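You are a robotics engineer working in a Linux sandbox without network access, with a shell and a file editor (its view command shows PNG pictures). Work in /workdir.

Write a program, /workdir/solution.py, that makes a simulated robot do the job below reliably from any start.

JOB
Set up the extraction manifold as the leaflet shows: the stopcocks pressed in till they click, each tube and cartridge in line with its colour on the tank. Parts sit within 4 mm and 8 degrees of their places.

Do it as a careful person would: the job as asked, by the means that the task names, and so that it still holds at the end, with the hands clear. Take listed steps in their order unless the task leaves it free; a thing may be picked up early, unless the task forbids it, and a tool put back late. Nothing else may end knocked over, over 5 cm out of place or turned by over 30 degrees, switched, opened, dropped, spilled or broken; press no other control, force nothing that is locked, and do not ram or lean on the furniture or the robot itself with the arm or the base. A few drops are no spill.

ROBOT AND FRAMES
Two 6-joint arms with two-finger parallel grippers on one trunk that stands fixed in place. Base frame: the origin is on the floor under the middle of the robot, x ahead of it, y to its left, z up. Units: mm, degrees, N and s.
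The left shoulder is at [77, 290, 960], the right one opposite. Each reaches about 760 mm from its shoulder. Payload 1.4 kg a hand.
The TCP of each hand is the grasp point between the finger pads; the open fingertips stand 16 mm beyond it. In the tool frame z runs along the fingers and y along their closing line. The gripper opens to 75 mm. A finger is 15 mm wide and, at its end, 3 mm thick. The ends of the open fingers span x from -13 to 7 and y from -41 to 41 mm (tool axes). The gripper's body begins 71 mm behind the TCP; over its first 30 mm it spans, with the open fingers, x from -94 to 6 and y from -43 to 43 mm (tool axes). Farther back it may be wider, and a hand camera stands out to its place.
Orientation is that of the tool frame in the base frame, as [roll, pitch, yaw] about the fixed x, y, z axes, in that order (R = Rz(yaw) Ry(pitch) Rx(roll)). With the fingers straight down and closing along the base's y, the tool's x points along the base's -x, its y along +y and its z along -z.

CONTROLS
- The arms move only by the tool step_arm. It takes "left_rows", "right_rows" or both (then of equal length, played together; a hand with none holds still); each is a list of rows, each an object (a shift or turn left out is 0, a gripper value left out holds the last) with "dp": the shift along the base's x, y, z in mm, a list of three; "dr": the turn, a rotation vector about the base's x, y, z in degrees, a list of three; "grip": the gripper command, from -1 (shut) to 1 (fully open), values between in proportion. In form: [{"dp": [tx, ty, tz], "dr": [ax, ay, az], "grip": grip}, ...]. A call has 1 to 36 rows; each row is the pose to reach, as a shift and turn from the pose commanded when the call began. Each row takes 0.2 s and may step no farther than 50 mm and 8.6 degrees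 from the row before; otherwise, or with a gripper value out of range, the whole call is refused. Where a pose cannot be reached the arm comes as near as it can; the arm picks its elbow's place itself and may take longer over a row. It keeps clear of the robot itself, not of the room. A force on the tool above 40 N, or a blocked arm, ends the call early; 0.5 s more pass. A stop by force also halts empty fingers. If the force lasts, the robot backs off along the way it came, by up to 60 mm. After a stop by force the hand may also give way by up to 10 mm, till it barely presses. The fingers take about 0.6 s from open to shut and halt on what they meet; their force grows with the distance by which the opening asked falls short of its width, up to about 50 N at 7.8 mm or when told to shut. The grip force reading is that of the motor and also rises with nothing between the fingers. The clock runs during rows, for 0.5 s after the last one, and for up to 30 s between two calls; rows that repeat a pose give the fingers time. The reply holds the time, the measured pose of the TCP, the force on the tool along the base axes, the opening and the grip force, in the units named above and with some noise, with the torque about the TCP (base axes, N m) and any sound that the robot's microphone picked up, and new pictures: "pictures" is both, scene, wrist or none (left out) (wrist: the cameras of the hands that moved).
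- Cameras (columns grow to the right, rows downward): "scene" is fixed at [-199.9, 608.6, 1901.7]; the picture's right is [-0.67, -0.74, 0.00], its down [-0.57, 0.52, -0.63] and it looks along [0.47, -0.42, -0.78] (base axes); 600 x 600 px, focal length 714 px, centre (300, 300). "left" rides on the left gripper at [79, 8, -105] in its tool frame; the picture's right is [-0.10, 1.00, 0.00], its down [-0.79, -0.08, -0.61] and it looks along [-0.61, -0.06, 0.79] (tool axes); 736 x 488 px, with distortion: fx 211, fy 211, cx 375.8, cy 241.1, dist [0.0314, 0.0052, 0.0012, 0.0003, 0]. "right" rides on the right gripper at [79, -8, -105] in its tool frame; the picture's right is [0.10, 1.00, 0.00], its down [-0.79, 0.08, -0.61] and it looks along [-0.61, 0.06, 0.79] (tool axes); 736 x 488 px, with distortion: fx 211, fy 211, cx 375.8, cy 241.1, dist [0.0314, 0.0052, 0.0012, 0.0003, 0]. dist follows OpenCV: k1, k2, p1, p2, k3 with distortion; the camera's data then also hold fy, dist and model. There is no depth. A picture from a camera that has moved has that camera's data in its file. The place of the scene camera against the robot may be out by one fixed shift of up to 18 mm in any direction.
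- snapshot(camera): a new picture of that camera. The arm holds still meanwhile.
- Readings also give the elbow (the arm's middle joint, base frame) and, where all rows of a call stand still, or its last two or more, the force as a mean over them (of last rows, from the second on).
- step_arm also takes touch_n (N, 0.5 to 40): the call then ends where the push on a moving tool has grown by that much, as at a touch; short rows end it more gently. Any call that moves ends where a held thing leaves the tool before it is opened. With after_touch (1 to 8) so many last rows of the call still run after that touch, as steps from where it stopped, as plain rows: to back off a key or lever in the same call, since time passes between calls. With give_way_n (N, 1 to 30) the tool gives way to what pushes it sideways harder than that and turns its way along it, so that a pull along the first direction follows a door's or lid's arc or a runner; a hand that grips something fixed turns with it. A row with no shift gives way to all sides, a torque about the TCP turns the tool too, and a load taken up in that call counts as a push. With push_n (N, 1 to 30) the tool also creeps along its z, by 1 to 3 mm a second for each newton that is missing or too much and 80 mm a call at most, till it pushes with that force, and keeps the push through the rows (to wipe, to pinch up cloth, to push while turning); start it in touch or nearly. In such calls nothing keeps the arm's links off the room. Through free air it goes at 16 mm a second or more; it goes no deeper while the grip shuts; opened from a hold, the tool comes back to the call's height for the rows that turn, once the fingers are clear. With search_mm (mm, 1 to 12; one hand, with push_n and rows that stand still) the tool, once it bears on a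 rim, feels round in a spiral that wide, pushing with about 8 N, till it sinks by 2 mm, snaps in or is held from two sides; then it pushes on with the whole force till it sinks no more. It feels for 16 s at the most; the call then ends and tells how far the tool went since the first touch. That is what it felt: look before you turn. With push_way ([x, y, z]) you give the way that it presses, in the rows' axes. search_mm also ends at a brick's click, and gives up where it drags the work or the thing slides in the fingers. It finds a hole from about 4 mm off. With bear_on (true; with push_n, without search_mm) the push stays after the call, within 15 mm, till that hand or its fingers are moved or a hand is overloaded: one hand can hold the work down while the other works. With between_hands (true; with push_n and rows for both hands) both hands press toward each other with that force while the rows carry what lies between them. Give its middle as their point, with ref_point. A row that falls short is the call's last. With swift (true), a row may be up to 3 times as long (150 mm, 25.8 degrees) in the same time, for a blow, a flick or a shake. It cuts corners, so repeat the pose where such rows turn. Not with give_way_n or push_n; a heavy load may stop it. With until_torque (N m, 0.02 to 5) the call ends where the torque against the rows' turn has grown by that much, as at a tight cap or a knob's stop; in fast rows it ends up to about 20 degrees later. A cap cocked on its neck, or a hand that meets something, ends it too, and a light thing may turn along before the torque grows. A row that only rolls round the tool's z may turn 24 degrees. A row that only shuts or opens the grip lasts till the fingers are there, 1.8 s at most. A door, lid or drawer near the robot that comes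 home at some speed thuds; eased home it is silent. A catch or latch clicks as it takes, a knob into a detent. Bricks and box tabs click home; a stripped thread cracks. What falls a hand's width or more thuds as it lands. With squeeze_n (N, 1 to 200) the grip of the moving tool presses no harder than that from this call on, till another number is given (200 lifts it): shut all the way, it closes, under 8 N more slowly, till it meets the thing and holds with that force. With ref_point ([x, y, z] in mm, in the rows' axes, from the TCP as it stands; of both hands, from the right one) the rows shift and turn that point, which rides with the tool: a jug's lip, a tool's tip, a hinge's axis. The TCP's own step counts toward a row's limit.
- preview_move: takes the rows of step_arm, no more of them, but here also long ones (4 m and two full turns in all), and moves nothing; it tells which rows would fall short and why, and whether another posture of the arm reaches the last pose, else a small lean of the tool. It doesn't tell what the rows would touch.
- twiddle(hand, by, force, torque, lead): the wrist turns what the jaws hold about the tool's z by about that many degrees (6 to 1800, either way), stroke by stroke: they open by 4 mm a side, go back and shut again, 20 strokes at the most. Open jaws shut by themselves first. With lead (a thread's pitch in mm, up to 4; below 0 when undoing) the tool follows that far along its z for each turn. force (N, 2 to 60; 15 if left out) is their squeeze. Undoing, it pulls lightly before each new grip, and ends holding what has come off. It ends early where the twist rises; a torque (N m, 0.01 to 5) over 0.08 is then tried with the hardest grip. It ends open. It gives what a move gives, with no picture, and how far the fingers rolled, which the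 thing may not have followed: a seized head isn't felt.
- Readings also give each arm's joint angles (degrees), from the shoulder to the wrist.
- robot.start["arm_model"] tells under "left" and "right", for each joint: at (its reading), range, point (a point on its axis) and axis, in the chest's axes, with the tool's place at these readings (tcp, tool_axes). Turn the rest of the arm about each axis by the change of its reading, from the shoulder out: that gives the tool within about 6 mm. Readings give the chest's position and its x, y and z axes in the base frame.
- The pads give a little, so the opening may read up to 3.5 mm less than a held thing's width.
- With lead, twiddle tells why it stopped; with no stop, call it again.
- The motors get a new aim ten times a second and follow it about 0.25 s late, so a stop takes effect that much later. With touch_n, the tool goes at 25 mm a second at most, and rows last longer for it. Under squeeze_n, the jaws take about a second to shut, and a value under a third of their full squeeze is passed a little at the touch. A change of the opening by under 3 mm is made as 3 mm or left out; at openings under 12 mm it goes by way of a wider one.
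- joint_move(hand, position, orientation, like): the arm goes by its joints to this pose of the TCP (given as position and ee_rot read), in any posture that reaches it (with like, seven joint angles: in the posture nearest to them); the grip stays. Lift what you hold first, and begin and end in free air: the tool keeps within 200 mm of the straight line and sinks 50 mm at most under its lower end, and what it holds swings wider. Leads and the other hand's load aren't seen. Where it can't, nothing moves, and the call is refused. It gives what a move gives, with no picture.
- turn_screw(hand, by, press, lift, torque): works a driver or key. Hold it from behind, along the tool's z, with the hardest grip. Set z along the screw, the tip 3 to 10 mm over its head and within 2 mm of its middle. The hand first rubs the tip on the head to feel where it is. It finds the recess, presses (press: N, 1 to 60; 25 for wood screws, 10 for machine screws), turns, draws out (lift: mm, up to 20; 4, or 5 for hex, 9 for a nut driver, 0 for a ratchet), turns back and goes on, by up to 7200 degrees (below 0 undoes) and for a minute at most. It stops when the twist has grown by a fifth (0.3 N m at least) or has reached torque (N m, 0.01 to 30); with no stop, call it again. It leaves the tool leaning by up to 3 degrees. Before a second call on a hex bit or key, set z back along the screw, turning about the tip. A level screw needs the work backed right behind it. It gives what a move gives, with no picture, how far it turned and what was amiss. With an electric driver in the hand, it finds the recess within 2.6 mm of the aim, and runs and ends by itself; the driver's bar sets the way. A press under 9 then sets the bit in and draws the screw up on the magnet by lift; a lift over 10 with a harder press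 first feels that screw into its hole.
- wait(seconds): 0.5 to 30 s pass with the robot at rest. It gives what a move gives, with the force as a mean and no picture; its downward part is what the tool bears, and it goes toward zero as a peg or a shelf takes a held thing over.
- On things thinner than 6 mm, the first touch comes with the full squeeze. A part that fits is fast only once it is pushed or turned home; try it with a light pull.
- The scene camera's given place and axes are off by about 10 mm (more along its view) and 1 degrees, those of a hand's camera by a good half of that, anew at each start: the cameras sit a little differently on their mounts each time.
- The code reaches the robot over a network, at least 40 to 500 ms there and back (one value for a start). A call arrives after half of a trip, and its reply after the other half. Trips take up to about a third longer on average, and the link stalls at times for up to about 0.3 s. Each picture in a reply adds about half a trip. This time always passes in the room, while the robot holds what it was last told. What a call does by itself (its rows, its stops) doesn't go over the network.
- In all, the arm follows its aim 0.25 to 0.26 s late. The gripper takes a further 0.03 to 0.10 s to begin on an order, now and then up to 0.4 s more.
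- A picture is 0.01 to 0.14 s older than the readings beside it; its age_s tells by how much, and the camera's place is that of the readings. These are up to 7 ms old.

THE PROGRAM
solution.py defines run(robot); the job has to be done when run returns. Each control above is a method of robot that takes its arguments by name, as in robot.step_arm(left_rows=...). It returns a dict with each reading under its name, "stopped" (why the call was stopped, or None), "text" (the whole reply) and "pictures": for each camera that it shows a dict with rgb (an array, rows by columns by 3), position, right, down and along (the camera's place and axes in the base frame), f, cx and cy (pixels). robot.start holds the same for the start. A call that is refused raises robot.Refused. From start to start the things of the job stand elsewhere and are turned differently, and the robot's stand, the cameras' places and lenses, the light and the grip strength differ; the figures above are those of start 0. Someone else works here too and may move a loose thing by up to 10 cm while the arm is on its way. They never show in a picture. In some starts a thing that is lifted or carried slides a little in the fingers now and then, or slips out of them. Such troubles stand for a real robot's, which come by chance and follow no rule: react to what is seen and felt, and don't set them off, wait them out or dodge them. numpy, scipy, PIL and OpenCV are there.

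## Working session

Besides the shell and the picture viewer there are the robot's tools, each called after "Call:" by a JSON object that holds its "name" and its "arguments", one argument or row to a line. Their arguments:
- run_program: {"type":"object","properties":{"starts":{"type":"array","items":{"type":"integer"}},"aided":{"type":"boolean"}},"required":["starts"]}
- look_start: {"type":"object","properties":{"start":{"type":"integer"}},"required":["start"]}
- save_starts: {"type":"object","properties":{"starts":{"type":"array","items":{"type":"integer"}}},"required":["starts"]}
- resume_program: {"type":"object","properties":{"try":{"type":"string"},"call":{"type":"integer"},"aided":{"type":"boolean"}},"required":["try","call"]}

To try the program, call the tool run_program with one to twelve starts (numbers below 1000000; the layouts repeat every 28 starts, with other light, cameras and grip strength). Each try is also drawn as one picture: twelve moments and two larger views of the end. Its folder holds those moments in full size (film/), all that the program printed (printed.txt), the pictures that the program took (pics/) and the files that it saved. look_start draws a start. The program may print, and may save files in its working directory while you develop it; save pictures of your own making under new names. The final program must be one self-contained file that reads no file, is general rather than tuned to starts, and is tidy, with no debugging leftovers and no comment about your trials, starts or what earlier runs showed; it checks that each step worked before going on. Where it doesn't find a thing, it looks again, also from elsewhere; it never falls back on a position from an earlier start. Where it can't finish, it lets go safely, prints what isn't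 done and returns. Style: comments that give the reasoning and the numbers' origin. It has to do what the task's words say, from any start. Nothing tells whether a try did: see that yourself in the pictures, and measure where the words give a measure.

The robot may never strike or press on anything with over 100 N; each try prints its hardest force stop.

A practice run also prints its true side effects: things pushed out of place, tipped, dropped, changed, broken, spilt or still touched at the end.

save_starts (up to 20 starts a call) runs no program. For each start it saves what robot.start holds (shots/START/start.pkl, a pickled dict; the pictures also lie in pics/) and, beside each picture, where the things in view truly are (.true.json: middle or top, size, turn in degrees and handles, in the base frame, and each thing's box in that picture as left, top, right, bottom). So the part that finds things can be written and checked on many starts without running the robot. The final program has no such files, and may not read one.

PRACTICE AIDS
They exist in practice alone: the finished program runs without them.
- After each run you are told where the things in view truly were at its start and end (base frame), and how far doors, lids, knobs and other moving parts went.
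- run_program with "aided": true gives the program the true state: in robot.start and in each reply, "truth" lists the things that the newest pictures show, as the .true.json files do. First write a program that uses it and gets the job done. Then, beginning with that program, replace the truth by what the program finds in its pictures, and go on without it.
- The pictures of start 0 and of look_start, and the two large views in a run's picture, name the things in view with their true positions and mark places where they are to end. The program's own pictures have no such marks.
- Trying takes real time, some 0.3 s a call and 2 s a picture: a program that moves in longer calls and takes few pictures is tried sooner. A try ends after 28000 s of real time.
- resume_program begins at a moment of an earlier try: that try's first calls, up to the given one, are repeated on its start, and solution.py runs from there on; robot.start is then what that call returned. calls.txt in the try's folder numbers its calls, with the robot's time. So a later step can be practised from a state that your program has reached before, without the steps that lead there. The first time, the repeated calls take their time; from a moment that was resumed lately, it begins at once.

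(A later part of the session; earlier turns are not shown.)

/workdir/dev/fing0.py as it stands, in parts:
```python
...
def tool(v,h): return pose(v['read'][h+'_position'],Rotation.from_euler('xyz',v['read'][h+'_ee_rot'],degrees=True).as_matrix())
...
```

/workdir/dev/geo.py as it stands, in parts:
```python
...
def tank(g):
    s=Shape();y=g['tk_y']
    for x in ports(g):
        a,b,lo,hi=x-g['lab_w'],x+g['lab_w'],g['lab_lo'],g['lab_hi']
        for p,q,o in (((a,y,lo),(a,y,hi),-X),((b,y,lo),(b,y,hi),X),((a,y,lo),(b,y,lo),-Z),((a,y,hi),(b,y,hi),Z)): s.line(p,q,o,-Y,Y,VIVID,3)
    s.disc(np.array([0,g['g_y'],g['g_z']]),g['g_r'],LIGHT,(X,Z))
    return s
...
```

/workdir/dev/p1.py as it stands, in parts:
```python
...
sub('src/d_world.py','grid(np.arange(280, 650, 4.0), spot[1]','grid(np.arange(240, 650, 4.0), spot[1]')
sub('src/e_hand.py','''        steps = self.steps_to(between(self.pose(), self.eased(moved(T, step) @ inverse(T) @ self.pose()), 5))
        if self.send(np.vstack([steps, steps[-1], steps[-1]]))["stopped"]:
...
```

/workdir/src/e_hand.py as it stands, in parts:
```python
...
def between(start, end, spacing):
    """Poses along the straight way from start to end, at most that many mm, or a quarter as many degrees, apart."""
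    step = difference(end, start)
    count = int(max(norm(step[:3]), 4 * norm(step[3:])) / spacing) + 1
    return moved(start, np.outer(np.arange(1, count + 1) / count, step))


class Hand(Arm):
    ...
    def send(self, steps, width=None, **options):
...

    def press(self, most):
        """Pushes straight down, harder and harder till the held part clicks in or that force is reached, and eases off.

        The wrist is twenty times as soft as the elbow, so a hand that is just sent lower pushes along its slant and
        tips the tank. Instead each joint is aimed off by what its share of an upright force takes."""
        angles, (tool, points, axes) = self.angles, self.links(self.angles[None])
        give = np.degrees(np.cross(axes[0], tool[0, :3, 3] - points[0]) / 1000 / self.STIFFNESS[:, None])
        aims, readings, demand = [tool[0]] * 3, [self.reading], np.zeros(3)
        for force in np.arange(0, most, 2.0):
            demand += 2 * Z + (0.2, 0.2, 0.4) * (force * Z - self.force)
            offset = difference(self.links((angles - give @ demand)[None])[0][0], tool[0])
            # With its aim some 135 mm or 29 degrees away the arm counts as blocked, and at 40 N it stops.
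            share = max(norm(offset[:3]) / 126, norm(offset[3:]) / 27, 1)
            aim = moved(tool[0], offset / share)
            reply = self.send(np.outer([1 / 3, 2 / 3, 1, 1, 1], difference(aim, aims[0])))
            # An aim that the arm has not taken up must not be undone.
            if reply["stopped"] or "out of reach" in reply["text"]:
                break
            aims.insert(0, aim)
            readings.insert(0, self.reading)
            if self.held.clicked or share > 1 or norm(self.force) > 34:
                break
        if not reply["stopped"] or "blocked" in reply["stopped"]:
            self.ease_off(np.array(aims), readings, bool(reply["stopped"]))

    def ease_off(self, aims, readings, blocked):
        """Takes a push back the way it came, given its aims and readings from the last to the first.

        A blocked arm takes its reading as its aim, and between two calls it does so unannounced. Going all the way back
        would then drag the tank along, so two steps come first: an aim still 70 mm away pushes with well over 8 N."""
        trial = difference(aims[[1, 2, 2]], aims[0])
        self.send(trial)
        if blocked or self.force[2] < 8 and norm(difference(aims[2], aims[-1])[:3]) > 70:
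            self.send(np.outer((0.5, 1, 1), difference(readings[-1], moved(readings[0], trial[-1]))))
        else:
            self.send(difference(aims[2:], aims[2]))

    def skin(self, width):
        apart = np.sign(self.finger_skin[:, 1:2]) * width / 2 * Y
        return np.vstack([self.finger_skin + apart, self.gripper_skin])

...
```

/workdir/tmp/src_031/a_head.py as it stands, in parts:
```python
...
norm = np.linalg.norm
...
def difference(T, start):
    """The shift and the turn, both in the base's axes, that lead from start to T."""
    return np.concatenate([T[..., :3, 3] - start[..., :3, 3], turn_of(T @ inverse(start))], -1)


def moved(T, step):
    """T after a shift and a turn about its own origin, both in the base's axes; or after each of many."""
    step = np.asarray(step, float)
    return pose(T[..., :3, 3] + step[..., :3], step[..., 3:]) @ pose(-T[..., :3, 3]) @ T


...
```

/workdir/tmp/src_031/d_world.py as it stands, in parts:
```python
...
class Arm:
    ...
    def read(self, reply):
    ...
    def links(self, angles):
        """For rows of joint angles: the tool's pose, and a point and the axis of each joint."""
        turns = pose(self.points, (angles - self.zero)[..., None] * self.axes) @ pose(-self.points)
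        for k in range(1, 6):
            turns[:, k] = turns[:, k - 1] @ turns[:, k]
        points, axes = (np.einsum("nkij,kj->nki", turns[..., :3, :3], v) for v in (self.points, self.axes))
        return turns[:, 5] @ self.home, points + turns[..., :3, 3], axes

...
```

```bash
cd /workdir; cat src/f_job.py
```

```text
# ---------------------------------------------------------------- the job

class Seat:
    """A place for a part, on a base or (with none) on the table."""

    def __init__(self, base, local, entry, port=None, falls=(0,)):
        self.base, self.local = base, local
        self.port = port        # which of the tank's labels tells the colour that belongs here
        self.entry = entry      # how far above it the part first meets what takes it
        self.falls = falls      # how far above it the part may be let go

    def pose(self):
        return self.base.pose() @ self.local if self.base else self.local


class Part(Thing):
    """A thing to be put in. It is gripped on an upright round piece of it."""

    def __init__(self, world, name, shape, girth, height, depth, edge=None, play=0.2, mass=0.0, twist=0.02, squeeze=200,
                 lift=45):
        super().__init__(world, name, shape, play)
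        self.girth = girth      # the diameter of the gripped piece
        self.height = height    # where the tool's axis crosses the part's
        self.depth = depth      # how far beyond the TCP that is
        self.edge = edge        # where along it the fingertips begin when it is taken as it has fallen
        self.mass, self.squeeze = mass, squeeze
        self.lift = lift        # how far up it is clear of its holder
        self.twist = twist      # by how many degrees the fingers may turn it as they close or open
        self.keyed = twist > 1  # whether that turn shows, and so matters
        self.home = self.seat = None    # where it was taken from, and where it is to end
        self.goal = None        # where it is to go next: its seat, unless no one grasp takes it there
        self.fall = 0           # how far above that it is to be let go
        self.tried = []         # the hands and their poses that have failed to take it up where it has fallen
        self.clicked = False

    def fallen(self):
        return self.small and not self.parent

    def sits_in(self, seat):
        """Whether it is in that seat, or only so far off that it can be set right where it is."""
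        return bool(seat.base) and self.parent is seat.base and norm(difference(self.pose(), seat.pose())[3:]) < 20

    def grasp(self, heading, tilt):
        """The tool in the part's frame, or a stack of such grasps."""
        grasps = hand_pose(self.height * Z, heading, tilt) @ pose(-self.depth * Z)
        if not self.fallen():
            return grasps
        # Where it lies, the fingertips reach 5.5 mm past its axis, which all but takes them to the table. From 1 mm
        # above the axis down, they keep off a stopcock's handle, which has rolled to the table too.
        tips, down = apply(grasps, FINGERTIP), unit(grasps[:, :3, 2] * (1, 1, 0))
        past = np.einsum("nki,ni->nk", tips, down)
        reach = 5.5 - past.max(1, keepdims=True)
        begin = np.where(past + reach > -1, tips[..., 2], np.inf).min(1)
        return pose(reach * down + np.outer(self.edge - begin, Z)) @ grasps

    def span(self, grasps):
        """How far apart fingers that are 15 mm wide first meet it. Closing askew on it, they swivel it square."""
        sine = np.abs(grasps[..., 2, 1]).max(initial=0)
        return (self.girth + 15 * sine) / np.sqrt(1 - sine ** 2)

    def slips(self):
        """Its steps in the fingers, in its own axes: a mm down, a mm forward, a degree of swing, a degree of twist."""
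        tool = inverse(self.pose()) @ self.parent.pose()
        across, down = tool[:3, 1], -self.pose()[2, :3]
        return np.array([np.r_[down, 0, 0, 0], np.r_[np.cross(down, across), 0, 0, 0],
                         np.r_[np.cross(apply(tool, self.depth * Z), np.radians(across)), across], np.r_[0, 0, 0, Z]])

    def slacken(self, swing, forward=0.2, down=1):
        """Allows for a slip in the fingers by that many degrees and mm."""
        self.loosen(self.slips() * np.array([[down], [forward], [swing], [0.2 * self.keyed]]))
        self.loosen([0.15, 0.15, 0.1, 0.15, 0.15, 0])

    def pass_to(self, hand, T):
        """Notes that it has been gripped at T. The pads centre it and set it square to their closing line."""
        gripped = inverse(hand.pose()) @ T @ pose(self.height * Z)
        axis = gripped[:3, 2]
        gripped = moved(gripped, np.r_[-gripped[1, 3] * Y, np.degrees(np.cross(axis, axis * (1, 0, 1)))])
        self.put(hand, gripped @ pose(-self.height * Z), [0.3, 0.3, 0.3, 0.4, 0.4, self.twist])
        self.slacken(1.5, 0.8)

    def lose(self):
        """It may also have dropped into its seat, or back to where it was taken from, turned any way."""
        super().lose()
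        if self.small:
            self.whereabouts = []
        sigmas = [0.5, 0.5, 2, 1, 1, 90 if self.keyed else 0.02] if self.small else [12, 12, 8, 4, 3, 8]
        for seat in (self.home, self.seat):
            if seat and seat.base and norm((seat.pose() - self.local)[:2, 3]) < 100:
                self.whereabouts.insert(0, (seat.base, seat.local, sigmas))

    def suspect(self, T):
        """Notes a pose in which a small part may lie or lean. A picture has yet to bear it out."""
        # What lies level rests along its length, which leaves little doubt about its height and its slope.
        sigmas = [2, 2, 0.7, 1.5, 1.5, 5] if abs(T[2, 2]) < 0.06 else [2, 2, 2, 5, 5, 5]
        steps = np.diag(sigmas) @ block_diag(T[:3, :3], T[:3, :3])
        self.whereabouts.insert(0, (None, T, np.vstack([steps, np.r_[0, 0, 0, self.twist * Z]])))


# Where a hand looks from, as x, y and z from a spot on the table, heading and tilt; y and heading count outward.
VIEWS = [(-115, 0, 230, 0, 20), (-90, 90, 190, 15, 15), (-90, -170, 200, -30, 30), (-40, -40, 190, 15, 35),
         (-130, -50, 280, 0, 15), (-110, -150, 280, 0, 30), (-110, 120, 260, 0, 30), (10, 30, 260, 0, 25)]
# The camera looks 37 degrees ahead of the fingers, so to see behind and between things they point straight down.
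STEEP_VIEWS = [(0, 0, 180, 0, 0), (-10, 130, 170, 0, 0), (-10, -130, 170, -20, 0), (90, 0, 200, 0, -5),
               (-60, 0, 150, 0, 20)]


class Job:
    def __init__(self, robot):
        world = self.world = World()
        self.left, self.right = self.hands = [Hand(robot, world, name) for name in ("left", "right")]
        self.left.other, self.right.other = self.right, self.left
        self.tank = Thing(world, "tank", tank_shape(), 0.4)
        self.tube_board = Thing(world, "tube board", tube_board_shape(), 0.1)
        self.cartridge_board = Thing(world, "cartridge board", cartridge_board_shape(), 0.1)
        self.boards = [self.tube_board, self.cartridge_board]
        self.rack = Part(world, "rack", rack_shape(), 13.8, 100, 3, play=0.8, mass=0.15, twist=2)
        self.lid = Part(world, "lid", lid_shape(), 23.8, 55, 0, play=1.0, mass=0.25, twist=2)
        self.tubes = [Part(world, "tube", tube_shape(), 16, 93, 11, 83) for _ in SLOTS]
        self.stopcocks = [Part(world, "stopcock", stopcock_shape(), 12.4, 26, 7, 24.5, twist=12, lift=27)
                          for _ in SLOTS]
        # A cartridge is held by its thin rim, on the middle of the pads: behind them the rim can catch on a finger.
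        self.cartridges = [Part(world, "cartridge", cartridge_shape(), 19.6, 68, 8, 43, squeeze=20) for _ in SLOTS]
        for parts, board, y, z, entry in ((self.tubes, self.tube_board, 0, 0, 40),
                                          (self.cartridges, self.cartridge_board, 0, 0, 36),
                                          (self.stopcocks, self.cartridge_board, COCK_ROW, COCK_FOOT, COCK_TIP)):
            for part, x in zip(parts, SLOTS):
                part.home, part.found = Seat(board, pose((x, y, MAT + z)), entry), True
                part.put(board, part.home.local, [0.3, 0.3, 0.2, 0.3, 0.3, min(part.twist, 2)])
        # The things lie across the bench, the tank in the middle; the search reaches 160 mm and 40 degrees each way.
        for thing, y, z in ((self.tank, 0, 0), (self.tube_board, 300, 0), (self.lid, 300, MAT),
                            (self.cartridge_board, -300, 0), (self.rack, -300, MAT)):
            thing.whereabouts = [(None, pose((510, y, TABLE + z), -90 * Z), [80, 80, 0.2, 0.05, 0.05, 20])]

    # ------------------------------------------------------------ finding

    def find(self, hand, things, spot, least=2):
        """Looks over the table round a spot from one place after another. What does not show twice is lost."""
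        hunts = [Hunt(self.world, thing, spot) for thing in things if thing.small and not thing.found]
        # A small part may be missing because what it stood on has been moved, so that has to show as well.
        bases = [base for base in [self.tank] + self.boards if hunts and norm(base.pose()[:2, 3] - spot) < 200]
        sightings = dict.fromkeys([*things, *bases], 0)
        for count, (x, y, z, heading, tilt) in enumerate(STEEP_VIEWS + VIEWS if hunts else VIEWS):
            if count >= least and min(sightings.values()) >= 2:
                break
            view = hand_pose((spot[0] + x, spot[1] + hand.side * y, TABLE + z), hand.side * heading, tilt)[None]
            room = clearance(view, hand.skin(OPEN), self.world.obstacles(hand), 25)[0]
            if hand.slack(view)[0] < hand.SLACK or room < 25:
                continue
            hand.travel(view[0], OPEN)
            if not hand.calibrated and not hand.calibrate():
                continue
            shares = hand.look(*(thing for thing in things if not (thing.small and thing.found)))
            for thing in sightings:
                sightings[thing] += shares.get(thing, 0) > 0.6
            for hunt in (hunt for hunt in hunts if not hunt.part.found):
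                hunt.add(hand.last, hand.camera()[0])
                if len(hunt.views) >= 3 and (T := hunt.best()) is not None:
                    hunt.part.suspect(T)
        for thing in sightings:
            if sightings[thing] < 2 and thing.found:
                thing.lose()

    def survey(self):
        """Each hand looks over its side of the table and the middle. Four views apiece teach the arm's errors."""
        for hand, things in ((self.right, (self.cartridge_board, self.rack, self.tank)),
                             (self.left, (self.tube_board, self.lid, self.tank))):
            self.find(hand, things, (510, 300 * hand.side), 4)
            self.park(hand)

    def find_lost(self):
        """The nearer hand looks first, then the other one. A full hand comes last, and puts back what it holds."""
        while thing := next((thing for thing in self.world.things if not thing.found), None):
            spot = thing.pose()[:2, 3]
            for hand in sorted(self.hands, key=lambda hand: (bool(hand.held), -hand.side * spot[1])):
                if not thing.found:
                    if hand.held:
                        self.put_back(hand)
                    self.park(hand.other)
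                    self.find(hand, [thing], spot)
            if not thing.found:
                raise Setback(f"the {thing.name} is not found")

    def look(self, hands, *expected):
        """These hands look. The expected things must show, and no loose thing in view may have left its place."""
        best = {}
        for hand in hands:
            for thing, share in hand.look().items():
                best[thing] = max(share, best.get(thing, 0))
        if hands[0].held:
            self.world.follow(hands[0].held, hands)
        loose = [thing for thing in (self.tank, self.rack, self.lid) if thing.parent is None and thing in best]
        # A thing that bears others is borne out by them too.
        gone = [thing for thing in loose if max(best.get(member, 0) for member in self.world.family(thing)) < 0.25]
        # Of a small part only the coloured piece tells, and that may be hidden.
        gone += [thing for thing in expected if best.get(thing, int(thing.small)) < (0.25 if thing.small else 0.35)]
        if gone:
            gone[0].lose()
            raise Setback(f"the {gone[0].name} is not where it should be")

    def park(self, hand):
        hand.travel(hand_pose((370, 430 * hand.side, 1000), 0, 30))

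    # ------------------------------------------------------------ planning

    def effort(self, hand, part, T, grasps, lift, lean=0, falls=(0,)):
        """For each grasp of the part at T, how awkward it is, and by how much it is best held higher.

        It has to be steered up to `lift` above T, where it may have to lean by that many degrees to be in reach."""
        poses, obstacles = T @ grasps, self.world.obstacles(part, *self.hands)
        # The fingers come from above, so they have to close level, give or take 11 degrees.
        reached = (np.abs(poses[:, 2, 1]) < 0.2) & (poses[:, 2, 2] < 0.1)
        for other, failed in part.tried:
            reached &= (other is not hand) | (norm(difference(poses, failed) * np.repeat([1, 0.4], 3), axis=1) > 10)
        low, high, over_rim = slacks = np.full((3, len(poses)), -np.inf)
        for slack, height in zip(slacks, (0, lift, max(lift, TABLE + TANK_RIM + 15 - T[2, 3]))):
            slack[reached] = hand.slack(raised(poses[reached], height)) - hand.SLACK
        reached = (low > 4) & (high > -4.5 * lean) & (over_rim > -60)
        # The steering is steadier the more the elbow is bent, up to some 45 degrees or 30 mm more slack.
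        strain = ((30 - high).clip(0, 30) / 10) ** 2 + (over_rim.clip(max=0) / 12) ** 2
        costs = np.full((len(falls), len(poses)), np.inf)
        for cost, fall in zip(costs, falls):
            room = clearance(raised(poses[reached], fall), hand.skin(part.span(grasps) + 6), obstacles, 7)
            cost[reached] = np.where(room > 0, 0.3 * (7 - room) ** 2 + max(0.4 * fall, 3 * (fall - 12)), np.inf)
        # Near its shoulder, pointing away from it and downward, the arm presses best.
        outward = poses[:, :3, 3] - hand.points[0]
        askew = (heading_of(poses[:, :3, 1]) - heading_of(outward) + 90) % 360 - 180
        posture = (norm(outward, axis=1) / 250) ** 2 + (askew / 30) ** 2 + 5 * (1 + poses[:, 2, 2])
        return costs.min(0) + strain + posture + (poses[:, 2, 1] / 0.05) ** 2, np.array(falls)[costs.argmin(0)]

    def ways(self, parts, goal, tilts, swivel, short):
        """For each hand and part the easiest way to a goal, in reach at both ends and clear of all around: its cost,
        the part, the hand, the goal, the grasp, by how much the part arrives turned, and its fall."""
        headings = np.arange(-90, 270, 10.0)
        grasps = parts[0].grasp(*grid(tilts, headings).T[::-1])
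        spins = (headings - headings[:, None] + 180) % 360 - 180
        for hand in self.hands:
            at_goal, falls = (v.reshape(len(tilts), 1, -1) for v in self.effort(
                hand, parts[0], goal.pose(), grasps, goal.entry + 10, 6, goal.falls))
            for part in parts:
                T, picks = part.pose(), grasps
                if swivel:
                    gripped = pose((part.edge + 5) * Z)
< truncated lines 243-337 >
...ys, headings, tilts = grid((160, 200, 250, 310), (-0.9, 0, 0.9), range(-60, 16, 15),
                                                 (20, 35, 50)).T
        spots = ranges[:, None] * unit(np.outer(sideways, X) - 0.35 * Y + Z)
        poses = hand_pose((0, 0, 0), hand.side * headings, tilts)
        poses[:, :3, 3] = place - np.einsum("nij,nj->ni", poses[:, :3, :3], apply(hand.lens, spots))
        cameras = poses @ hand.lens
        eyes = cameras[:, :3, 3]
        other_sight = unit((place - (seat.pose() @ grasp @ hand.other.lens)[:3, 3])[:2])
        costs = ranges / 60 + 3 * (unit((place - eyes)[:, :2]) @ other_sight) ** 2
        for shape, T in standing + busy[-2:]:
            costs += 3 * shape.hides(apply(inverse(T), place), apply(inverse(T), eyes), np.zeros(len(eyes)))
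        if seat.base is self.tank:
            # The glass does not show, so the labels have to: inside the picture, and from the front.
            labels = apply(inverse(cameras) @ self.tank.pose(), grid(PORTS, [LABEL_Y], [LABEL_Z]))
            facing = (unit(labels) * (inverse(cameras) @ self.tank.pose())[:, None, :3, 1]).sum(2)
            inside = (np.abs(labels[..., :2]) < labels[..., 2:] * (1.5, 0.95)).all(2)
            costs -= 8 * (inside * facing.clip(0, 0.7)).mean(1)
        # The hand keeps short of the leaflet behind the tank, above the tank's rim, and to its own side.
        x, y, z = poses[:, :3, 3].T
        free = (x < place[0] + 30) & (z > TABLE + TANK_RIM + 20) & (hand.side * (y - place[1]) > 50)
        free &= hand.slack(poses) > hand.SLACK
        obstacles = standing + busy + [(part.shape, T) for T in stations]
        costs[~free] = np.inf
        costs[free] += 30 - clearance(poses[free], hand.skin(hand.width), obstacles, 30)
        if free.any():
            hand.travel(poses[costs.argmin()])
        else:
            self.park(hand)

    # ------------------------------------------------------------ handling a part

    def pick(self, hand, part, grasp):
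        if part.fallen():
            part.tried.append((hand, part.pose() @ grasp))
        hand.travel(raised(part.pose() @ grasp, 38), hand.opening(part, part.span(grasp), part.pose() @ grasp))
        self.look([hand], part)
        if part.seat.port is not None and part.colour() != self.tank.colour(part.seat.port):
            part.seat = None
            raise Setback(f"seen from near, the {part.name} is {COLOUR_NAMES[part.colour()]}, unlike its label")
        hand.settle(raised(part.pose() @ grasp, 30), 1.5)
        # Beside a fallen part there is little room, so there the hand feels its way.
        hand.go(raised(part.pose() @ grasp, 1), 6, **({"touch_n": 12} if part.fallen() else {}))
        self.look([hand])
        hand.settle(part.pose() @ grasp, 0.8)
        # Under 8 N the fingers close slowly, so they meet the part without a jolt to what it stands in.
        hand.grip(0, squeeze_n=6)
        hand.grip(0, squeeze_n=part.squeeze)
        # The pads give by about 1 mm, and a cartridge's barrel is 4 mm thinner than its rim.
        if not 0.6 * part.girth < hand.width < part.girth + 2:
            hand.let_go(part)
            part.lose()
            raise Setback(f"the fingers have missed the {part.name}")
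        base, T = part.parent, part.pose()
        if base is not part.seat.base or part.small and not part.home.base:
            part.home = Seat(base, inverse(base.pose()) @ T, part.home.entry) if base else Seat(None, T, 10)
        part.jolt()
        part.pass_to(hand, T)
        hand.held = self.world.last_gripped = part
        part.tried = []
        self.look([hand])

    def carry(self, hand, seat):
        part = hand.held
        hand.load = part.mass
        hand.go(raised(hand.pose(), part.lift), 6)
        self.look([hand])
        grasp = inverse(part.pose()) @ hand.pose()
        # Near its shoulder the elbow may not fold far enough, unless the fingers point more steeply on the way.
        for lean in (0, 15, 30):
            way = self.detour(part, seat) @ grasp @ pose(degrees=lean * Y)
            if all((hand.slack(between(start, end, 30)) > hand.SLACK).all() for start, end in zip(way, way[1:])):
                for goal in way:
                    hand.travel(goal, descend=False)
                break
        hand.travel(raised(seat.pose(), seat.entry + 15) @ grasp)

    def lower(self, hand, T, entry, end, aside=(0, 0)):
        """Lowers the held part to that height over T, steering it as it goes, unless it comes to bear first.

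        Till it has entered, it is aimed aside by so many mm."""
        part, lag, height = hand.held, 0, np.inf
        # A joint that sticks makes up for it at the next step; a lag that lasts is a push, of some 3 N at 6 mm.
        while lag < (6 if height < entry + 3 else 10):
            step = difference(T, part.pose())
            height = -step[2]
            if height < end + 0.7:
                break
            if height > entry - 6:
                step[:2] += aside
            # Short steps where it enters and where it lands: each one also takes out some of the miss sideways.
            stride = min(2.5 if height > entry - 5 else np.clip(height - end - 4, 2.5, 12), height - end + 0.3)
            hand.nudge(part.pose(), np.r_[0.7 * step[:2], -stride, 0.4 * step[3:]])
            lag = max(0, 0.85 * lag + part.pose()[2, 3] - T[2, 3] - height + stride)
        if lag > 3:
            hand.send([np.r_[(lag - 2) * Z, 0, 0, 0]] * 3)
            part.slacken(3)

    def gauge(self, hand, seat):
        """Where the held part is against a seat that it may just have touched."""
        if seat.base:
            seat.base.jolt()
        self.look([hand, hand.other])
        return difference(hand.held.pose(), seat.pose())

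    def insert(self, hand, seat, fall, height):
        """Lines the held part up at that height over a seat and lowers it. Returns whether it has gone in.

        Where it lands on the rim, it goes up and aims anew."""
        part = hand.held
        for attempt in range(6):
            for _ in range(5):
                self.look([hand, hand.other])
                step = difference(raised(seat.pose(), height), part.pose())
                if norm(step[:2]) < 1.5 and abs(step[2]) < 3 and norm(step[3:]) < 1.5:
                    break
                hand.nudge(part.pose(), step)
            # Later attempts feel round in a spiral, in case the pictures mislead the same way each time. It widens to
            # 2 mm for a tip and to 6 mm for the rack or the lid, half as much again as what takes them forgives.
            aside = apply(pose(degrees=137 * attempt * Z), max(attempt - 1, 0) * (0.5 if part.small else 1.5) * X)
            self.lower(hand, seat.pose(), seat.entry, fall + 3, aside[:2])
            miss = self.gauge(hand, seat)
            # A tip has but 0.35 mm of play. Its hole's funnel guides it in once the push outdoes the joints' friction.
            if 5.5 <= miss[2] < seat.entry + 2 < 12 and norm(miss[:2]) < 3.2:
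                hand.press(10)
                part.slacken(3)
                miss = self.gauge(hand, seat)
            # A tip that is as low as that, and over the hole, is in it. Beside the hole it would be 4 mm off or more.
            if miss[2] < fall + 5.5 and norm(miss[:2]) < 3.2 and norm(miss[3:]) < 6:
                self.lower(hand, seat.pose(), seat.entry, fall + 0.8)
                return True
            height = seat.entry + 8
            hand.go(raised(hand.pose(), height - miss[2]), 5)
        return False

    def release(self, hand, seat):
        part = hand.held
        hand.held, hand.load = None, 0
        part.put(seat.base, seat.local, [2 * part.play, 2 * part.play, 1, 0.5, 0.5, 1 if part.clicked else part.twist])
        part.jolt()
        hand.let_go(part)

    def set_down(self, hand, seat):
        """Lowers the held part as it is to a seat's level, or till it bears, and lets go."""
        T = hand.held.pose()
        self.lower(hand, raised(T, seat.pose()[2, 3] - T[2, 3]), 0, 0.8)
        self.release(hand, seat)

    def put_back(self, hand):
        """Takes the held part back to where it was. Should that fail, it is set down on whatever is under it."""
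        part, home = hand.held, hand.held.home
        try:
            self.park(hand.other)
            self.carry(hand, home)
            if part.small:
                self.watch(hand.other, part, inverse(part.pose()) @ hand.pose(), home)
            self.insert(hand, home, 0, home.entry + 8)
        finally:
            if hand.held:
                self.set_down(hand, home)

    # ------------------------------------------------------------ the steps

    def candidates(self, parts, seat):
        """The part that is meant for a seat, or else the free ones that are most like the port's label."""
        free = [part for part in parts if not part.seat]
        if free and seat.port is not None:
            colour = self.tank.colour(seat.port)
            likest = max(free, key=lambda part: unit(part.votes[0])[colour])
            free = [part for part in free if part.colour() == colour] or [likest]
        return [part for part in parts if part.seat is seat] or free

    def misfit(self, part):
        """How a part misses its seat, if it does. A fifth of the job's limits is left for the pictures' errors."""
        if not part.found or not part.seat or part.parent is not part.seat.base:
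            return "is not in its place"
        miss = difference(part.pose(), part.seat.pose())
        if norm(miss[:3]) > 3.2 or norm(miss[3:]) > 6.4:
            return f"sits {norm(miss[:3]):.1f} mm and {norm(miss[3:]):.1f} degrees off"

    def flaw(self, part):
        return self.misfit(part) or ("has not clicked" if part in self.stopcocks and not part.clicked else None)

    def set_in(self, parts, seat):
        """One try at a step, from whatever state the last one has left."""
        self.find_lost()
        parts = self.candidates(parts, seat)
        part, hand = parts[0], parts[0].carrier()
        # What has clicked in can be neither shifted nor turned.
        if not self.flaw(part) or part.clicked and not hand:
            return
        if hand:
            grasp = inverse(part.pose()) @ hand.pose()
        else:
            part, hand, grasp = self.plan(parts, seat)
        goal, inside = part.goal, part.sits_in(part.goal)
        # The idle hand comes to watch as soon as the busy one is out of its way, and not while their arms might cross.
        astray = part.small and part.parent not in self.boards
        crossing = not inside and (astray or hand.side * part.pose()[1, 3] < -100)
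        if inside:
            self.watch(hand.other, part, grasp, goal)
        elif crossing:
            self.park(hand.other)
        if not hand.held:
            self.pick(hand, part, grasp)
        if not goal.base:
            self.carry(hand, goal)
            self.set_down(hand, goal)
            part.lose()
            raise Setback(f"the {part.name} had to be laid elsewhere first")
        if crossing:
            self.carry(hand, goal)
            self.watch(hand.other, part, grasp, goal)
        elif not inside:
            self.watch(hand.other, part, grasp, goal)
            self.carry(hand, goal)
        # What only sits askew need not come out of its hole to be set right.
        if not part.clicked and not self.insert(hand, goal, part.fall, part.fall + 4 if inside else goal.entry + 8):
            self.put_back(hand)
            raise Setback(f"the {part.name} does not go in")
        if part in self.stopcocks and goal is seat and not part.clicked:
            hand.press(36)
        self.release(hand, goal)
        self.look([hand, hand.other], part)
        if self.flaw(part):
            raise Setback(f"the {part.name} {self.flaw(part)}")

    def inspect(self):
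        """Looks once more at all that stands on the tank."""
        self.park(self.right)
        self.find(self.left, [self.lid] + self.stopcocks + self.cartridges, self.tank.pose()[:2, 3] - 40 * X[:2])

    def persist(self, action, *arguments):
        for tries_left in reversed(range(10)):
            try:
                return action(*arguments)
            except Setback as setback:
                print("Setback:", setback)
                if not tries_left:
                    raise

    def assemble(self):
        """The leaflet's steps. Each row is filled from its far end, so that no hand reaches over what stands."""
        self.persist(self.survey)
        self.persist(self.find_lost)
        # The pictures tell only where things are against each other, so the tank's place and heading set the frame.
        self.world.belief.pin(self.tank.slot.start + np.array([0, 1, 5]))
        # Next to the tank's end walls the fingers have no room at full depth; there a tube slides the last bit.
        lower = [([self.rack], Seat(self.tank, pose(TANK_FLOOR * Z), TANK_RIM - TANK_FLOOR, None, (0, 3)))]
        for port in reversed(range(len(PORTS))):
            hole = pose((PORTS[port], 0, RACK_FLOOR))
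            lower.append((self.tubes, Seat(self.rack, hole, RACK_TOP - RACK_FLOOR, port, (0, 6, 12, 20, 30))))
        upper = [([self.lid], Seat(self.tank, pose(LID_SEAT * Z), LID_UNDERSIDE))]
        upper += [(self.stopcocks, Seat(self.lid, pose((x, 0, PORT_TOP - COCK_TIP)), COCK_TIP)) for x in PORTS]
        # Work on a base may shift it, so the rack is checked again under its tubes, and all on top at the end.
        for step in lower + lower + upper:
            self.persist(self.set_in, *step)
        for port, stopcock in enumerate(sorted(self.stopcocks, key=lambda part: part.seat.local[0, 3])):
            upper.append((self.cartridges, Seat(stopcock, pose((COCK_TOP - CARTRIDGE_TIP) * Z), CARTRIDGE_TIP, port)))
            self.persist(self.set_in, *upper[-1])
        # Mending one thing may upset another, so the last word is a look that finds nothing amiss.
        for _ in range(4):
            self.persist(self.inspect)
            if not any(map(self.flaw, [self.lid] + self.stopcocks + self.cartridges)):
                break
            for step in upper:
                self.persist(self.set_in, *step)

    def finish(self, hand):
        if hand.held:
            self.put_back(hand)
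        self.park(hand)

    def report(self):
        for parts in ([self.rack], self.tubes, [self.lid], self.stopcocks, self.cartridges):
            flaws = [flaw for flaw in map(self.flaw, parts) if flaw]
            for flaw in dict.fromkeys(flaws):
                print(f"Not done: {parts[0].name} {flaw} ({flaws.count(flaw)} of {len(parts)})")


def run(robot):
    job = Job(robot)
    for action in (job.assemble, lambda: job.persist(job.finish, job.right), lambda: job.persist(job.finish, job.left)):
        try:
            action()
        except (Setback, robot.Refused) as trouble:
            print("Given up:", trouble)
    job.report()
```

```bash
cd /workdir; cat src/a_head.py; cat dev/ex15.py; cat dev/t76.py; cat dev/debug.py
```

```text
"""Sets up the extraction manifold as its leaflet shows.

The order is the leaflet's: the rack into the tank, six tubes into the rack, the lid on, six stopcocks pressed into the
lid till they click, their handles to the front, and six cartridges on top. Each tube and cartridge goes in line with
the label of its colour.

The arms' readings are off by far more than the holes forgive, so nothing is done blind. One Kalman filter holds the
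poses of all things and the errors of both arms, and learns them by fitting the things' outlines to the pictures of the
hand cameras. One hand carries a part while the other watches it from the side. Each step is checked, and what has
slipped, fallen or been moved is looked for and taken up again.

Units are mm, degrees and N. A pose is a 4 x 4 matrix, in the base frame unless it is said to be on something.
"""
import cv2
import numpy as np
from scipy.linalg import block_diag
from scipy.ndimage import grey_dilation
from scipy.spatial import ConvexHull
from scipy.spatial.transform import Rotation

X, Y, Z = np.eye(3)
norm = np.linalg.norm


class Setback(Exception):
    """A step has gone wrong. Looking again and trying anew may mend it."""


# ---------------------------------------------------------------- poses

def pose(position=(0, 0, 0), degrees=(0, 0, 0)):
    """The matrix of a position and a rotation vector, or a stack of them."""
    shape = np.shape(degrees)
    T = np.zeros(np.broadcast_shapes(np.shape(position), shape)[:-1] + (4, 4))
    T[..., :3, :3] = Rotation.from_rotvec(np.radians(degrees).reshape(-1, 3)).as_matrix().reshape(shape + (3,))
    T[..., :3, 3], T[..., 3, 3] = position, 1
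    return T


def frame(position, axes):
    """The pose whose axes are the given columns, squared up."""
    return pose(position, Rotation.from_matrix(axes).as_rotvec(degrees=True))


def turn_of(T):
    return Rotation.from_matrix(T[..., :3, :3]).as_rotvec(degrees=True)


def inverse(T):
    return np.linalg.inv(T)


def apply(T, points):
    shift = T[:3, 3] if T.ndim == 2 else T[:, None, :3, 3]
    return np.asarray(points, float) @ np.swapaxes(T[..., :3, :3], -1, -2) + shift


def difference(T, start):
    """The shift and the turn, both in the base's axes, that lead from start to T."""
    return np.concatenate([T[..., :3, 3] - start[..., :3, 3], turn_of(T @ inverse(start))], -1)


def moved(T, step):
    """T after a shift and a turn about its own origin, both in the base's axes; or after each of many."""
    step = np.asarray(step, float)
    return pose(T[..., :3, 3] + step[..., :3], step[..., 3:]) @ pose(-T[..., :3, 3]) @ T


def raised(T, height):
    return pose(np.multiply.outer(height, Z)) @ T


def heading_of(v):
    return np.degrees(np.arctan2(v[..., 1], v[..., 0]))


def unit(v):
    return v / (norm(v, axis=-1, keepdims=True) + 1e-12)


def twists(position, axes):
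    """What a mm along each axis and a degree about each do: columns of (speed at the origin, spin)."""
    (x, y, z), columns = position, np.zeros((6, 6))
    columns[:3, :3], columns[3:, 3:] = axes[:3, :3], np.radians(axes[:3, :3])
    columns[:3, 3:] = [[0, -z, y], [z, 0, -x], [-y, x, 0]] @ columns[3:, 3:]
    return columns


def grid(*axes):
    return np.stack(np.meshgrid(*axes, indexing="ij"), -1).reshape(-1, len(axes))




LIM = [126, 27]
_pick = Job.pick; _AFTER = []
def _pick2(self, hand, part, grasp):
    _pick(self, hand, part, grasp)
    if _AFTER: _AFTER.pop()()
Job.pick = _pick2
def _run(robot):
    job = Job(robot); job.persist(job.survey)
    def step(parts, seat, what):
        try: job.persist(job.set_in, parts, seat); print("DONE", parts[0].name, what); return True
        except Setback as s: print("FAILED", parts[0].name, what, s)
    def shift(thing, d): _p("* shifted", thing.name, thing.pose()[:3, 3]); thing.local = pose(d) @ thing.local
    def lose_lid(): job.lid.lose(); raise Setback("forced: lid lost")
    job.persist(job.find_lost); job.world.belief.pin(job.tank.slot.start + np.array([0, 1, 5]))
    step([job.rack], Seat(job.tank, pose(TANK_FLOOR * Z), TANK_RIM - TANK_FLOOR, None, (0, 3)), "")
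    tube = lambda port: Seat(job.rack, pose((PORTS[port], 0, RACK_FLOOR)), RACK_TOP - RACK_FLOOR, int(port), (0, 6, 12, 20, 30))
    _AFTER.append(lose_lid); step(job.tubes, tube(3), "lid lost in hold")
    shift(job.tube_board, (-25, 18, 0)); step(job.tubes, tube(1), "board shifted")
    step([job.lid], Seat(job.tank, pose(LID_SEAT * Z), LID_UNDERSIDE), "")
    cock = lambda port: Seat(job.lid, pose((PORTS[port], 0, PORT_TOP - COCK_TIP)), COCK_TIP)
    seats = {}
    for port, lim in ((0, (160, 34)), (2, (134, 29)), (4, (134, 29))):
        LIM[:] = lim; seats[port] = cock(port); step(job.stopcocks, seats[port], lim)
    LIM[:] = 126, 27
    part = [p for p in job.stopcocks if p.seat is seats[4]][0]
    shift(job.tank, (-30, -25, 0)); part.lose(); step(job.stopcocks, seats[4], "tank shifted")
    shift(job.cartridge_board, (20, 14, 0))
    step(job.cartridges, Seat(part, pose((COCK_TOP - CARTRIDGE_TIP) * Z), CARTRIDGE_TIP, 4), "board shifted")
    for hand in job.hands: job.finish(hand)
    job.report()
_print = print
def print(*w):
    (_p if w[0] == "Setback:" or w[0].startswith("Not") else _print)(*(("!!",) if w[0] == "Setback:" else ()), *w)
import pickle,glob,re,numpy as np,sys
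sys.path.insert(0,'/workdir')
import solution as S
np.set_printoptions(precision=1,suppress=True,linewidth=200)
out=[]
for d in sorted(glob.glob('/workdir/runs/0[23]*_start*')):
    try: st,calls=pickle.load(open(d+'/calls.pkl','rb')); log=open(d+'/log.txt').read()
    except Exception: continue
    for m in re.finditer(r'^(\d+) \* press (True|False|feel)',log,re.M):
        n=int(m.group(1)); h='left' if 'left_rows' in calls[n-1][1] else 'right'; R=lambda j:calls[j][1].get(h+'_rows',[])
        push=lambda j:len(R(j))==5 and R(j)[2]==R(j)[3]==R(j)[4] and abs(R(j)[0]['dp'][2]*3-R(j)[2]['dp'][2])<1e-6
        e=n-1
        while not push(e) and e>n-4: e-=1
        if not push(e): continue
        b=e
        while push(b): b-=1
        arm=S.Arm(S.Belief(),h,st); arm.read(calls[b][2]); A=arm.reading
        for j in range(b+1,e+1+('033' in d)):
            s=R(j)[-1]; A=S.moved(A,np.r_[s['dp'],s['dr']]); arm.read(calls[j][2])
            de=np.linalg.norm((A-arm.reading)[:3,3]); ac=np.linalg.norm(arm.force@arm.reading[:3,:2])
            out.append((round(de-7*ac),d[-14:],j+1,round(de),round(ac,1),bool(calls[j][2]['stopped']),j>e))
out.sort(reverse=True); print(len(out))
for o in out[:16]: print(o)


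# ======== development hooks
import pickle, time, os, traceback, builtins
np.set_printoptions(precision=1, suppress=True, linewidth=200)
_LOG = open("log.txt", "w"); _N = [0]; _T0 = time.time()
def _p(*w):
    builtins.print(_N[0], *[np.round(x, 1) if isinstance(x, (float, np.floating)) else x for x in w], file=_LOG, flush=True)
def print(*w):
    builtins.print(_N[0], *w); _p("!!", *w)
class _Robot:
    def __init__(s, r): s.r = r; s.start = r.start; s.Refused = r.Refused; s.truth = None; s.calls = []
    def __getattr__(s, n):
        def call(**k):
            rep = getattr(s.r, n)(**k); _N[0] += 1
            if rep.get("truth"): s.truth = rep["truth"]
            extra = {a: b for a, b in rep.items() if not a.startswith(("left_", "right_", "chest", "left joints", "right joints", "stops so", "stopped in")) and a not in ("text", "pictures", "truth", "time_s", "taken") and b}
            if "pictures" not in k or extra:
                h = "left" if "left_rows" in k else "right"; rows = k.get(h + "_rows", [{"dp": [0], "dr": [0]}])
                _p("   ", n[:4], h[0], len(rows), np.array(rows[-1]["dp"]), np.array(rows[-1]["dr"]), {a: b for a, b in k.items() if "rows" not in a} or "", "->", rep[h + "_position"], "F", rep[h + "_force"], "w", rep[h + "_width"], rep[h + "_finger_force"], ("EXTRA", extra) if extra else "")
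            s.calls.append((n, k, {a: b for a, b in rep.items() if a != "pictures"}))
            return rep
        return call
def _draw(W, arm, pic, k=2):
    im = cv2.resize((pic.rgb * 0.9).clip(0, 255).astype(np.uint8), None, fx=k, fy=k, interpolation=cv2.INTER_CUBIC)
    for p in W.outlines(arm.camera()[0], pic, [t for t in W.things if t.known()])[2]:
        cv2.circle(im, tuple(int(round(a)) for a in (p + .5) * k - .5), 1, (255, 0, 255), -1)
    return im[::-1, ::-1, ::-1]
_PLAIN = (int, float, bool, str, np.ndarray, np.floating, np.integer, np.bool_, tuple, type(None))
def _state(W):
    ix = lambda p: None if p is None else W.things.index(p) if isinstance(p, Thing) else p.name
    return dict(mean=W.belief.mean.copy(), cov=W.belief.cov[np.triu_indices(len(W.belief.cov))],
                things=[(ix(t.parent), {k: (v.copy() if isinstance(v, np.ndarray) else v) for k, v in vars(t).items() if k in ("local", "found", "votes", "lying", "clicked", "fall")}) for t in W.things],
                seats=[{k: (ix(getattr(t, k).base), getattr(t, k).local, getattr(t, k).entry) for k in ("home", "seat", "goal") if getattr(t, k, None)} for t in W.things],
                where=[[(ix(p), l, s) for p, l, s in t.whereabouts] for t in W.things],
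                arms={t.parent.name: {k: getattr(t.parent, k, None) for k in ("reading", "angles", "width", "load", "greys", "lens", "calibrated", "force")} for t in W.things if t.name == "fingers"})
_picture = Hand.picture
def _picture2(self):
    pic = _picture(self)
    if DEBUG_STATE: st = _state(self.world); st["arm"] = self.name; pickle.dump(st, open("s%04d.pkl" % _N[0], "wb"))
    self._before = self.pose(); self._pic = pic; self._n = _N[0]
    return pic
Hand.picture = _picture2
_look = Hand.look
def _look2(self, *a, **k):
    held = self.other.held or self.held
    h0 = held and inverse(held.parent.pose()) @ held.pose()
    raw = {}; absorb = self.world.absorb
    self.world.absorb = lambda *a, **k: (raw.update(absorb(*a, **k)), dict(raw))[1]
    try: shares = _look(self, *a, **k); pic = self._pic
    finally: del self.world.absorb
    by = {}
    for t, v in raw.items(): by.setdefault(t.name[:5] + ("B" if "board" in t.name else "") + ("*" if t is held else ""), []).append(v)
    _p("  look", self.name[0], "jump", difference(self.pose(), self._before)[:3], " ".join("%s %.2f" % (n, np.median(v)) for n, v in by.items()))
    if DEBUG_PICS: cv2.imwrite("v%04d.jpg" % _N[0], _draw(self.world, self, pic), [cv2.IMWRITE_JPEG_QUALITY, 75])
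    return shares
Hand.look = _look2
def _wrap(cls, name, tell):
    f = getattr(cls, name)
    def g(self, *a, **k):
        r = f(self, *a, **k); _p("*", name, *tell(self, r, *a)); return r
    setattr(cls, name, g)
def _ht(T): return int(round(heading_of(T[:3, 2]))), int(round(np.degrees(np.arccos(-T[2, 2]))))
def _room(job, r, part, seat):
    ob = job.world.obstacles(part, *job.hands); sk = r[0].skin(part.girth + 6)
    return clearance(np.array([part.pose() @ r[1], raised(seat.pose() @ r[1], part.fall)]), sk, ob, 8)
_follow = World.follow
def _follow2(self, part, arms):
    g = pose(part.height * Z); T0 = inverse(part.parent.pose()) @ part.pose() @ g; n = []; fit = self.fit
    self.fit = lambda *a: (n.append(fit(*a)), n[-1])[1]
    try: _follow(self, part, arms)
    finally: del self.fit
    d = difference(inverse(part.parent.pose()) @ part.pose() @ g, T0)
    _p("  JUMP held" if norm(d[:3]) > 2 or norm(d[3:]) > 2.5 else "  follow", part.name, [tuple(int(v) for v in t.get(part, (0, 0))) for _, t in n[:len(arms)]], d)
    if DEBUG_PICS:
        for arm in arms: cv2.imwrite("v%04d.jpg" % arm._n, _draw(self, arm, arm.last), [cv2.IMWRITE_JPEG_QUALITY, 75])
World.follow = _follow2
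_wrap(World, "search", lambda s, r, arm, pic, t, *a: (arm.name[0], t.name, r, t.pose()[:3, 3], heading_of(t.pose()[:3, 0])))
_wrap(Job, "plan", lambda s, r, parts, seat: (r[0].name, s.world.things.index(r[0]), r[1].name, _ht(r[2]), "seat" if r[0].goal is seat else ("turned", int(turn_of(inverse(seat.local) @ r[0].goal.local)[2])) if r[0].goal.base else ("lay", r[0].goal.local[:3, 3], int(heading_of(r[0].goal.local[:3, 2]))), "fall", r[0].fall, "room", _room(s, r[1:], r[0], r[0].goal), "slack", r[1].slack(np.array([r[0].pose() @ r[2], raised(r[0].goal.pose() @ r[2], seat.entry + 10)]))))
_wrap(Hunt, "best", lambda s, r: (len(s.views), r is not None and (r[:3, 3], r[:3, 2].round(2).tolist(), r[:3, 1].round(2).tolist())))
_wrap(Job, "watch", lambda s, r, hand, *a: (hand.name, hand.pose()[:3, 3], _ht(hand.pose())))
_wrap(Job, "pick", lambda s, r, hand, part, grasp: (part.name, hand.width, difference(part.pose() @ grasp, hand.pose())))
_wrap(Job, "lower", lambda s, r, hand, T, entry, end, *a: (hand.held.name, float(end), difference(hand.held.pose(), T), hand.force))
_wrap(Hand, "press", lambda s, r, most: (s.held.clicked if most > 20 else "feel", max(c[2][s.name + "_force"][2] for c in s.robot.calls[-4:]), s.force))
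def _off(s, part): return difference(part.pose(), part.seat.pose()) if part.seat and part.parent is part.seat.base else ""
_wrap(Job, "release", lambda s, r, hand, seat: ("lid", _off(s, s.lid), "rack", _off(s, s.rack), "real %.0f cpu %.0f" % (time.time() - _T0, time.process_time())))
_wrap(Job, "report", lambda s, r: ["\n     %s %s %s" % (p.name, p.pose()[:3, 3], _off(s, p)) for p in s.world.things if isinstance(p, Part)])
DEBUG_PICS = DEBUG_STATE = True
_run = run
def run(robot):
    r = _Robot(robot)
    try: _run(r)
    except Exception: _p(traceback.format_exc()); builtins.print(traceback.format_exc()[-400:])
    finally:
        pickle.dump(({k: v for k, v in robot.start.items()}, r.calls), open("calls.pkl", "wb")); builtins.print("real %.0f" % (time.time() - _T0))
```

```bash
cd /workdir; cp -r src tmp/src_033; cat > tmp/e1.py <<'EOF'
import re
p='src/e_hand.py'; s=open(p).read()
a=s.index("    def press(self, most):"); b=s.index("    def skin(self, width):")
new='''    def press(self, most):
        """Pushes straight down, harder and harder till the held part clicks in or that force is reached, and eases off.

        The wrist is twenty times as soft as the elbow, so a hand that is just sent lower pushes along its slant and
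        tips the tank. Instead each joint is aimed off by what its share of an upright force takes."""
        angles, (tool, points, axes) = self.angles, self.links(self.angles[None])
        give = np.degrees(np.cross(axes[0], tool[0, :3, 3] - points[0]) / 1000 / self.STIFFNESS[:, None])
        aims, demand = [self.reading] * 3, np.zeros(3)
        for force in np.arange(0, most, 2.0):
            demand += 2 * Z + (0.2, 0.2, 0.4) * (force * Z - self.force)
            offset = difference(self.links((angles - give @ demand)[None])[0][0], tool[0])
            # With its aim some 135 mm or 29 degrees away the arm counts as blocked, and at 40 N it stops.
            share = max(norm(offset[:3]) / 126, norm(offset[3:]) / 27, 1)
            taken = self.bear(aims, moved(aims[0], offset / share))
            if not taken or self.held.clicked or share > 1 or norm(self.force) > 34:
                break
        # Back the way it came. A short step comes first and shows whether the arm has kept its aim.
        if taken and self.bear(aims, aims[-3]):
            del aims[-3:]
        self.send(difference(np.array(aims[::-1]), aims[-1]))

    def bear(self, aims, aim):
        """Moves a push on to that aim, and notes in `aims` what there is to undo. Returns whether it was taken up.

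        A blocked arm takes its reading as its aim, and between two calls it does so unannounced. Undoing the whole push
        would then drag the tank along. The force gives it away: across the fingers the arm yields 7 mm a newton, and
        the rest of its give stays under 30 mm."""
        before, step = self.reading, difference(aim, aims[-1])
        reply = self.send(np.outer([1 / 3, 2 / 3, 1, 1, 1], step))
        if reply["stopped"]:
            # After a stop by force the robot backs off by itself.
            aims[3:] = between(aims[0], before, 10) if "blocked" in reply["stopped"] else []
        elif norm((aim - self.reading)[:3, 3]) > 55 + 7 * norm(self.force @ self.reading[:3, :2]):
            aims[3:] = between(aims[0], moved(before, step), 10)
        elif "out of reach" not in reply["text"]:
            aims.append(aim)
        return aims[-1] is aim

'''
open(p,'w').write(s[:a]+new+s[b:])
EOF
python tmp/e1.py; awk 'length>120{print FILENAME": "FNR}' src/*.py; ./mk.sh; cd dev; OMP_NUM_THREADS=1 python t76.py
```

```text
1893 solution.py
5947
(115, 'uns/033_start2', 467, 124, np.float64(1.3), False, True)
(85, 'uns/033_start2', 466, 132, np.float64(6.7), False, False)
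(85, 'ns/033_start11', 725, 111, np.float64(3.8), False, True)
(51, 'ns/025_start12', 406, 111, np.float64(8.6), False, False)
(51, 'ns/025_start12', 405, 101, np.float64(7.0), False, False)
(33, 'ns/025_start12', 404, 81, np.float64(6.9), False, False)
(24, 's/028_start204', 1036, 31, np.float64(1.0), False, False)
(23, 's/028_start204', 1037, 41, np.float64(2.7), False, False)
(19, 's/030_start213', 731, 21, np.float64(0.3), False, False)
(18, 's/028_start204', 682, 42, np.float64(3.4), False, False)
(16, 's/030_start221', 469, 23, np.float64(1.0), False, False)
(16, 's/028_start202', 582, 24, np.float64(1.2), False, False)
(16, 's/026_start162', 674, 19, np.float64(0.3), False, False)
(16, 's/026_start144', 507, 27, np.float64(1.5), False, False)
(16, 's/026_start140', 717, 24, np.float64(1.2), False, False)
(16, 'ns/029_start12', 313, 17, np.float64(0.2), False, False)
```

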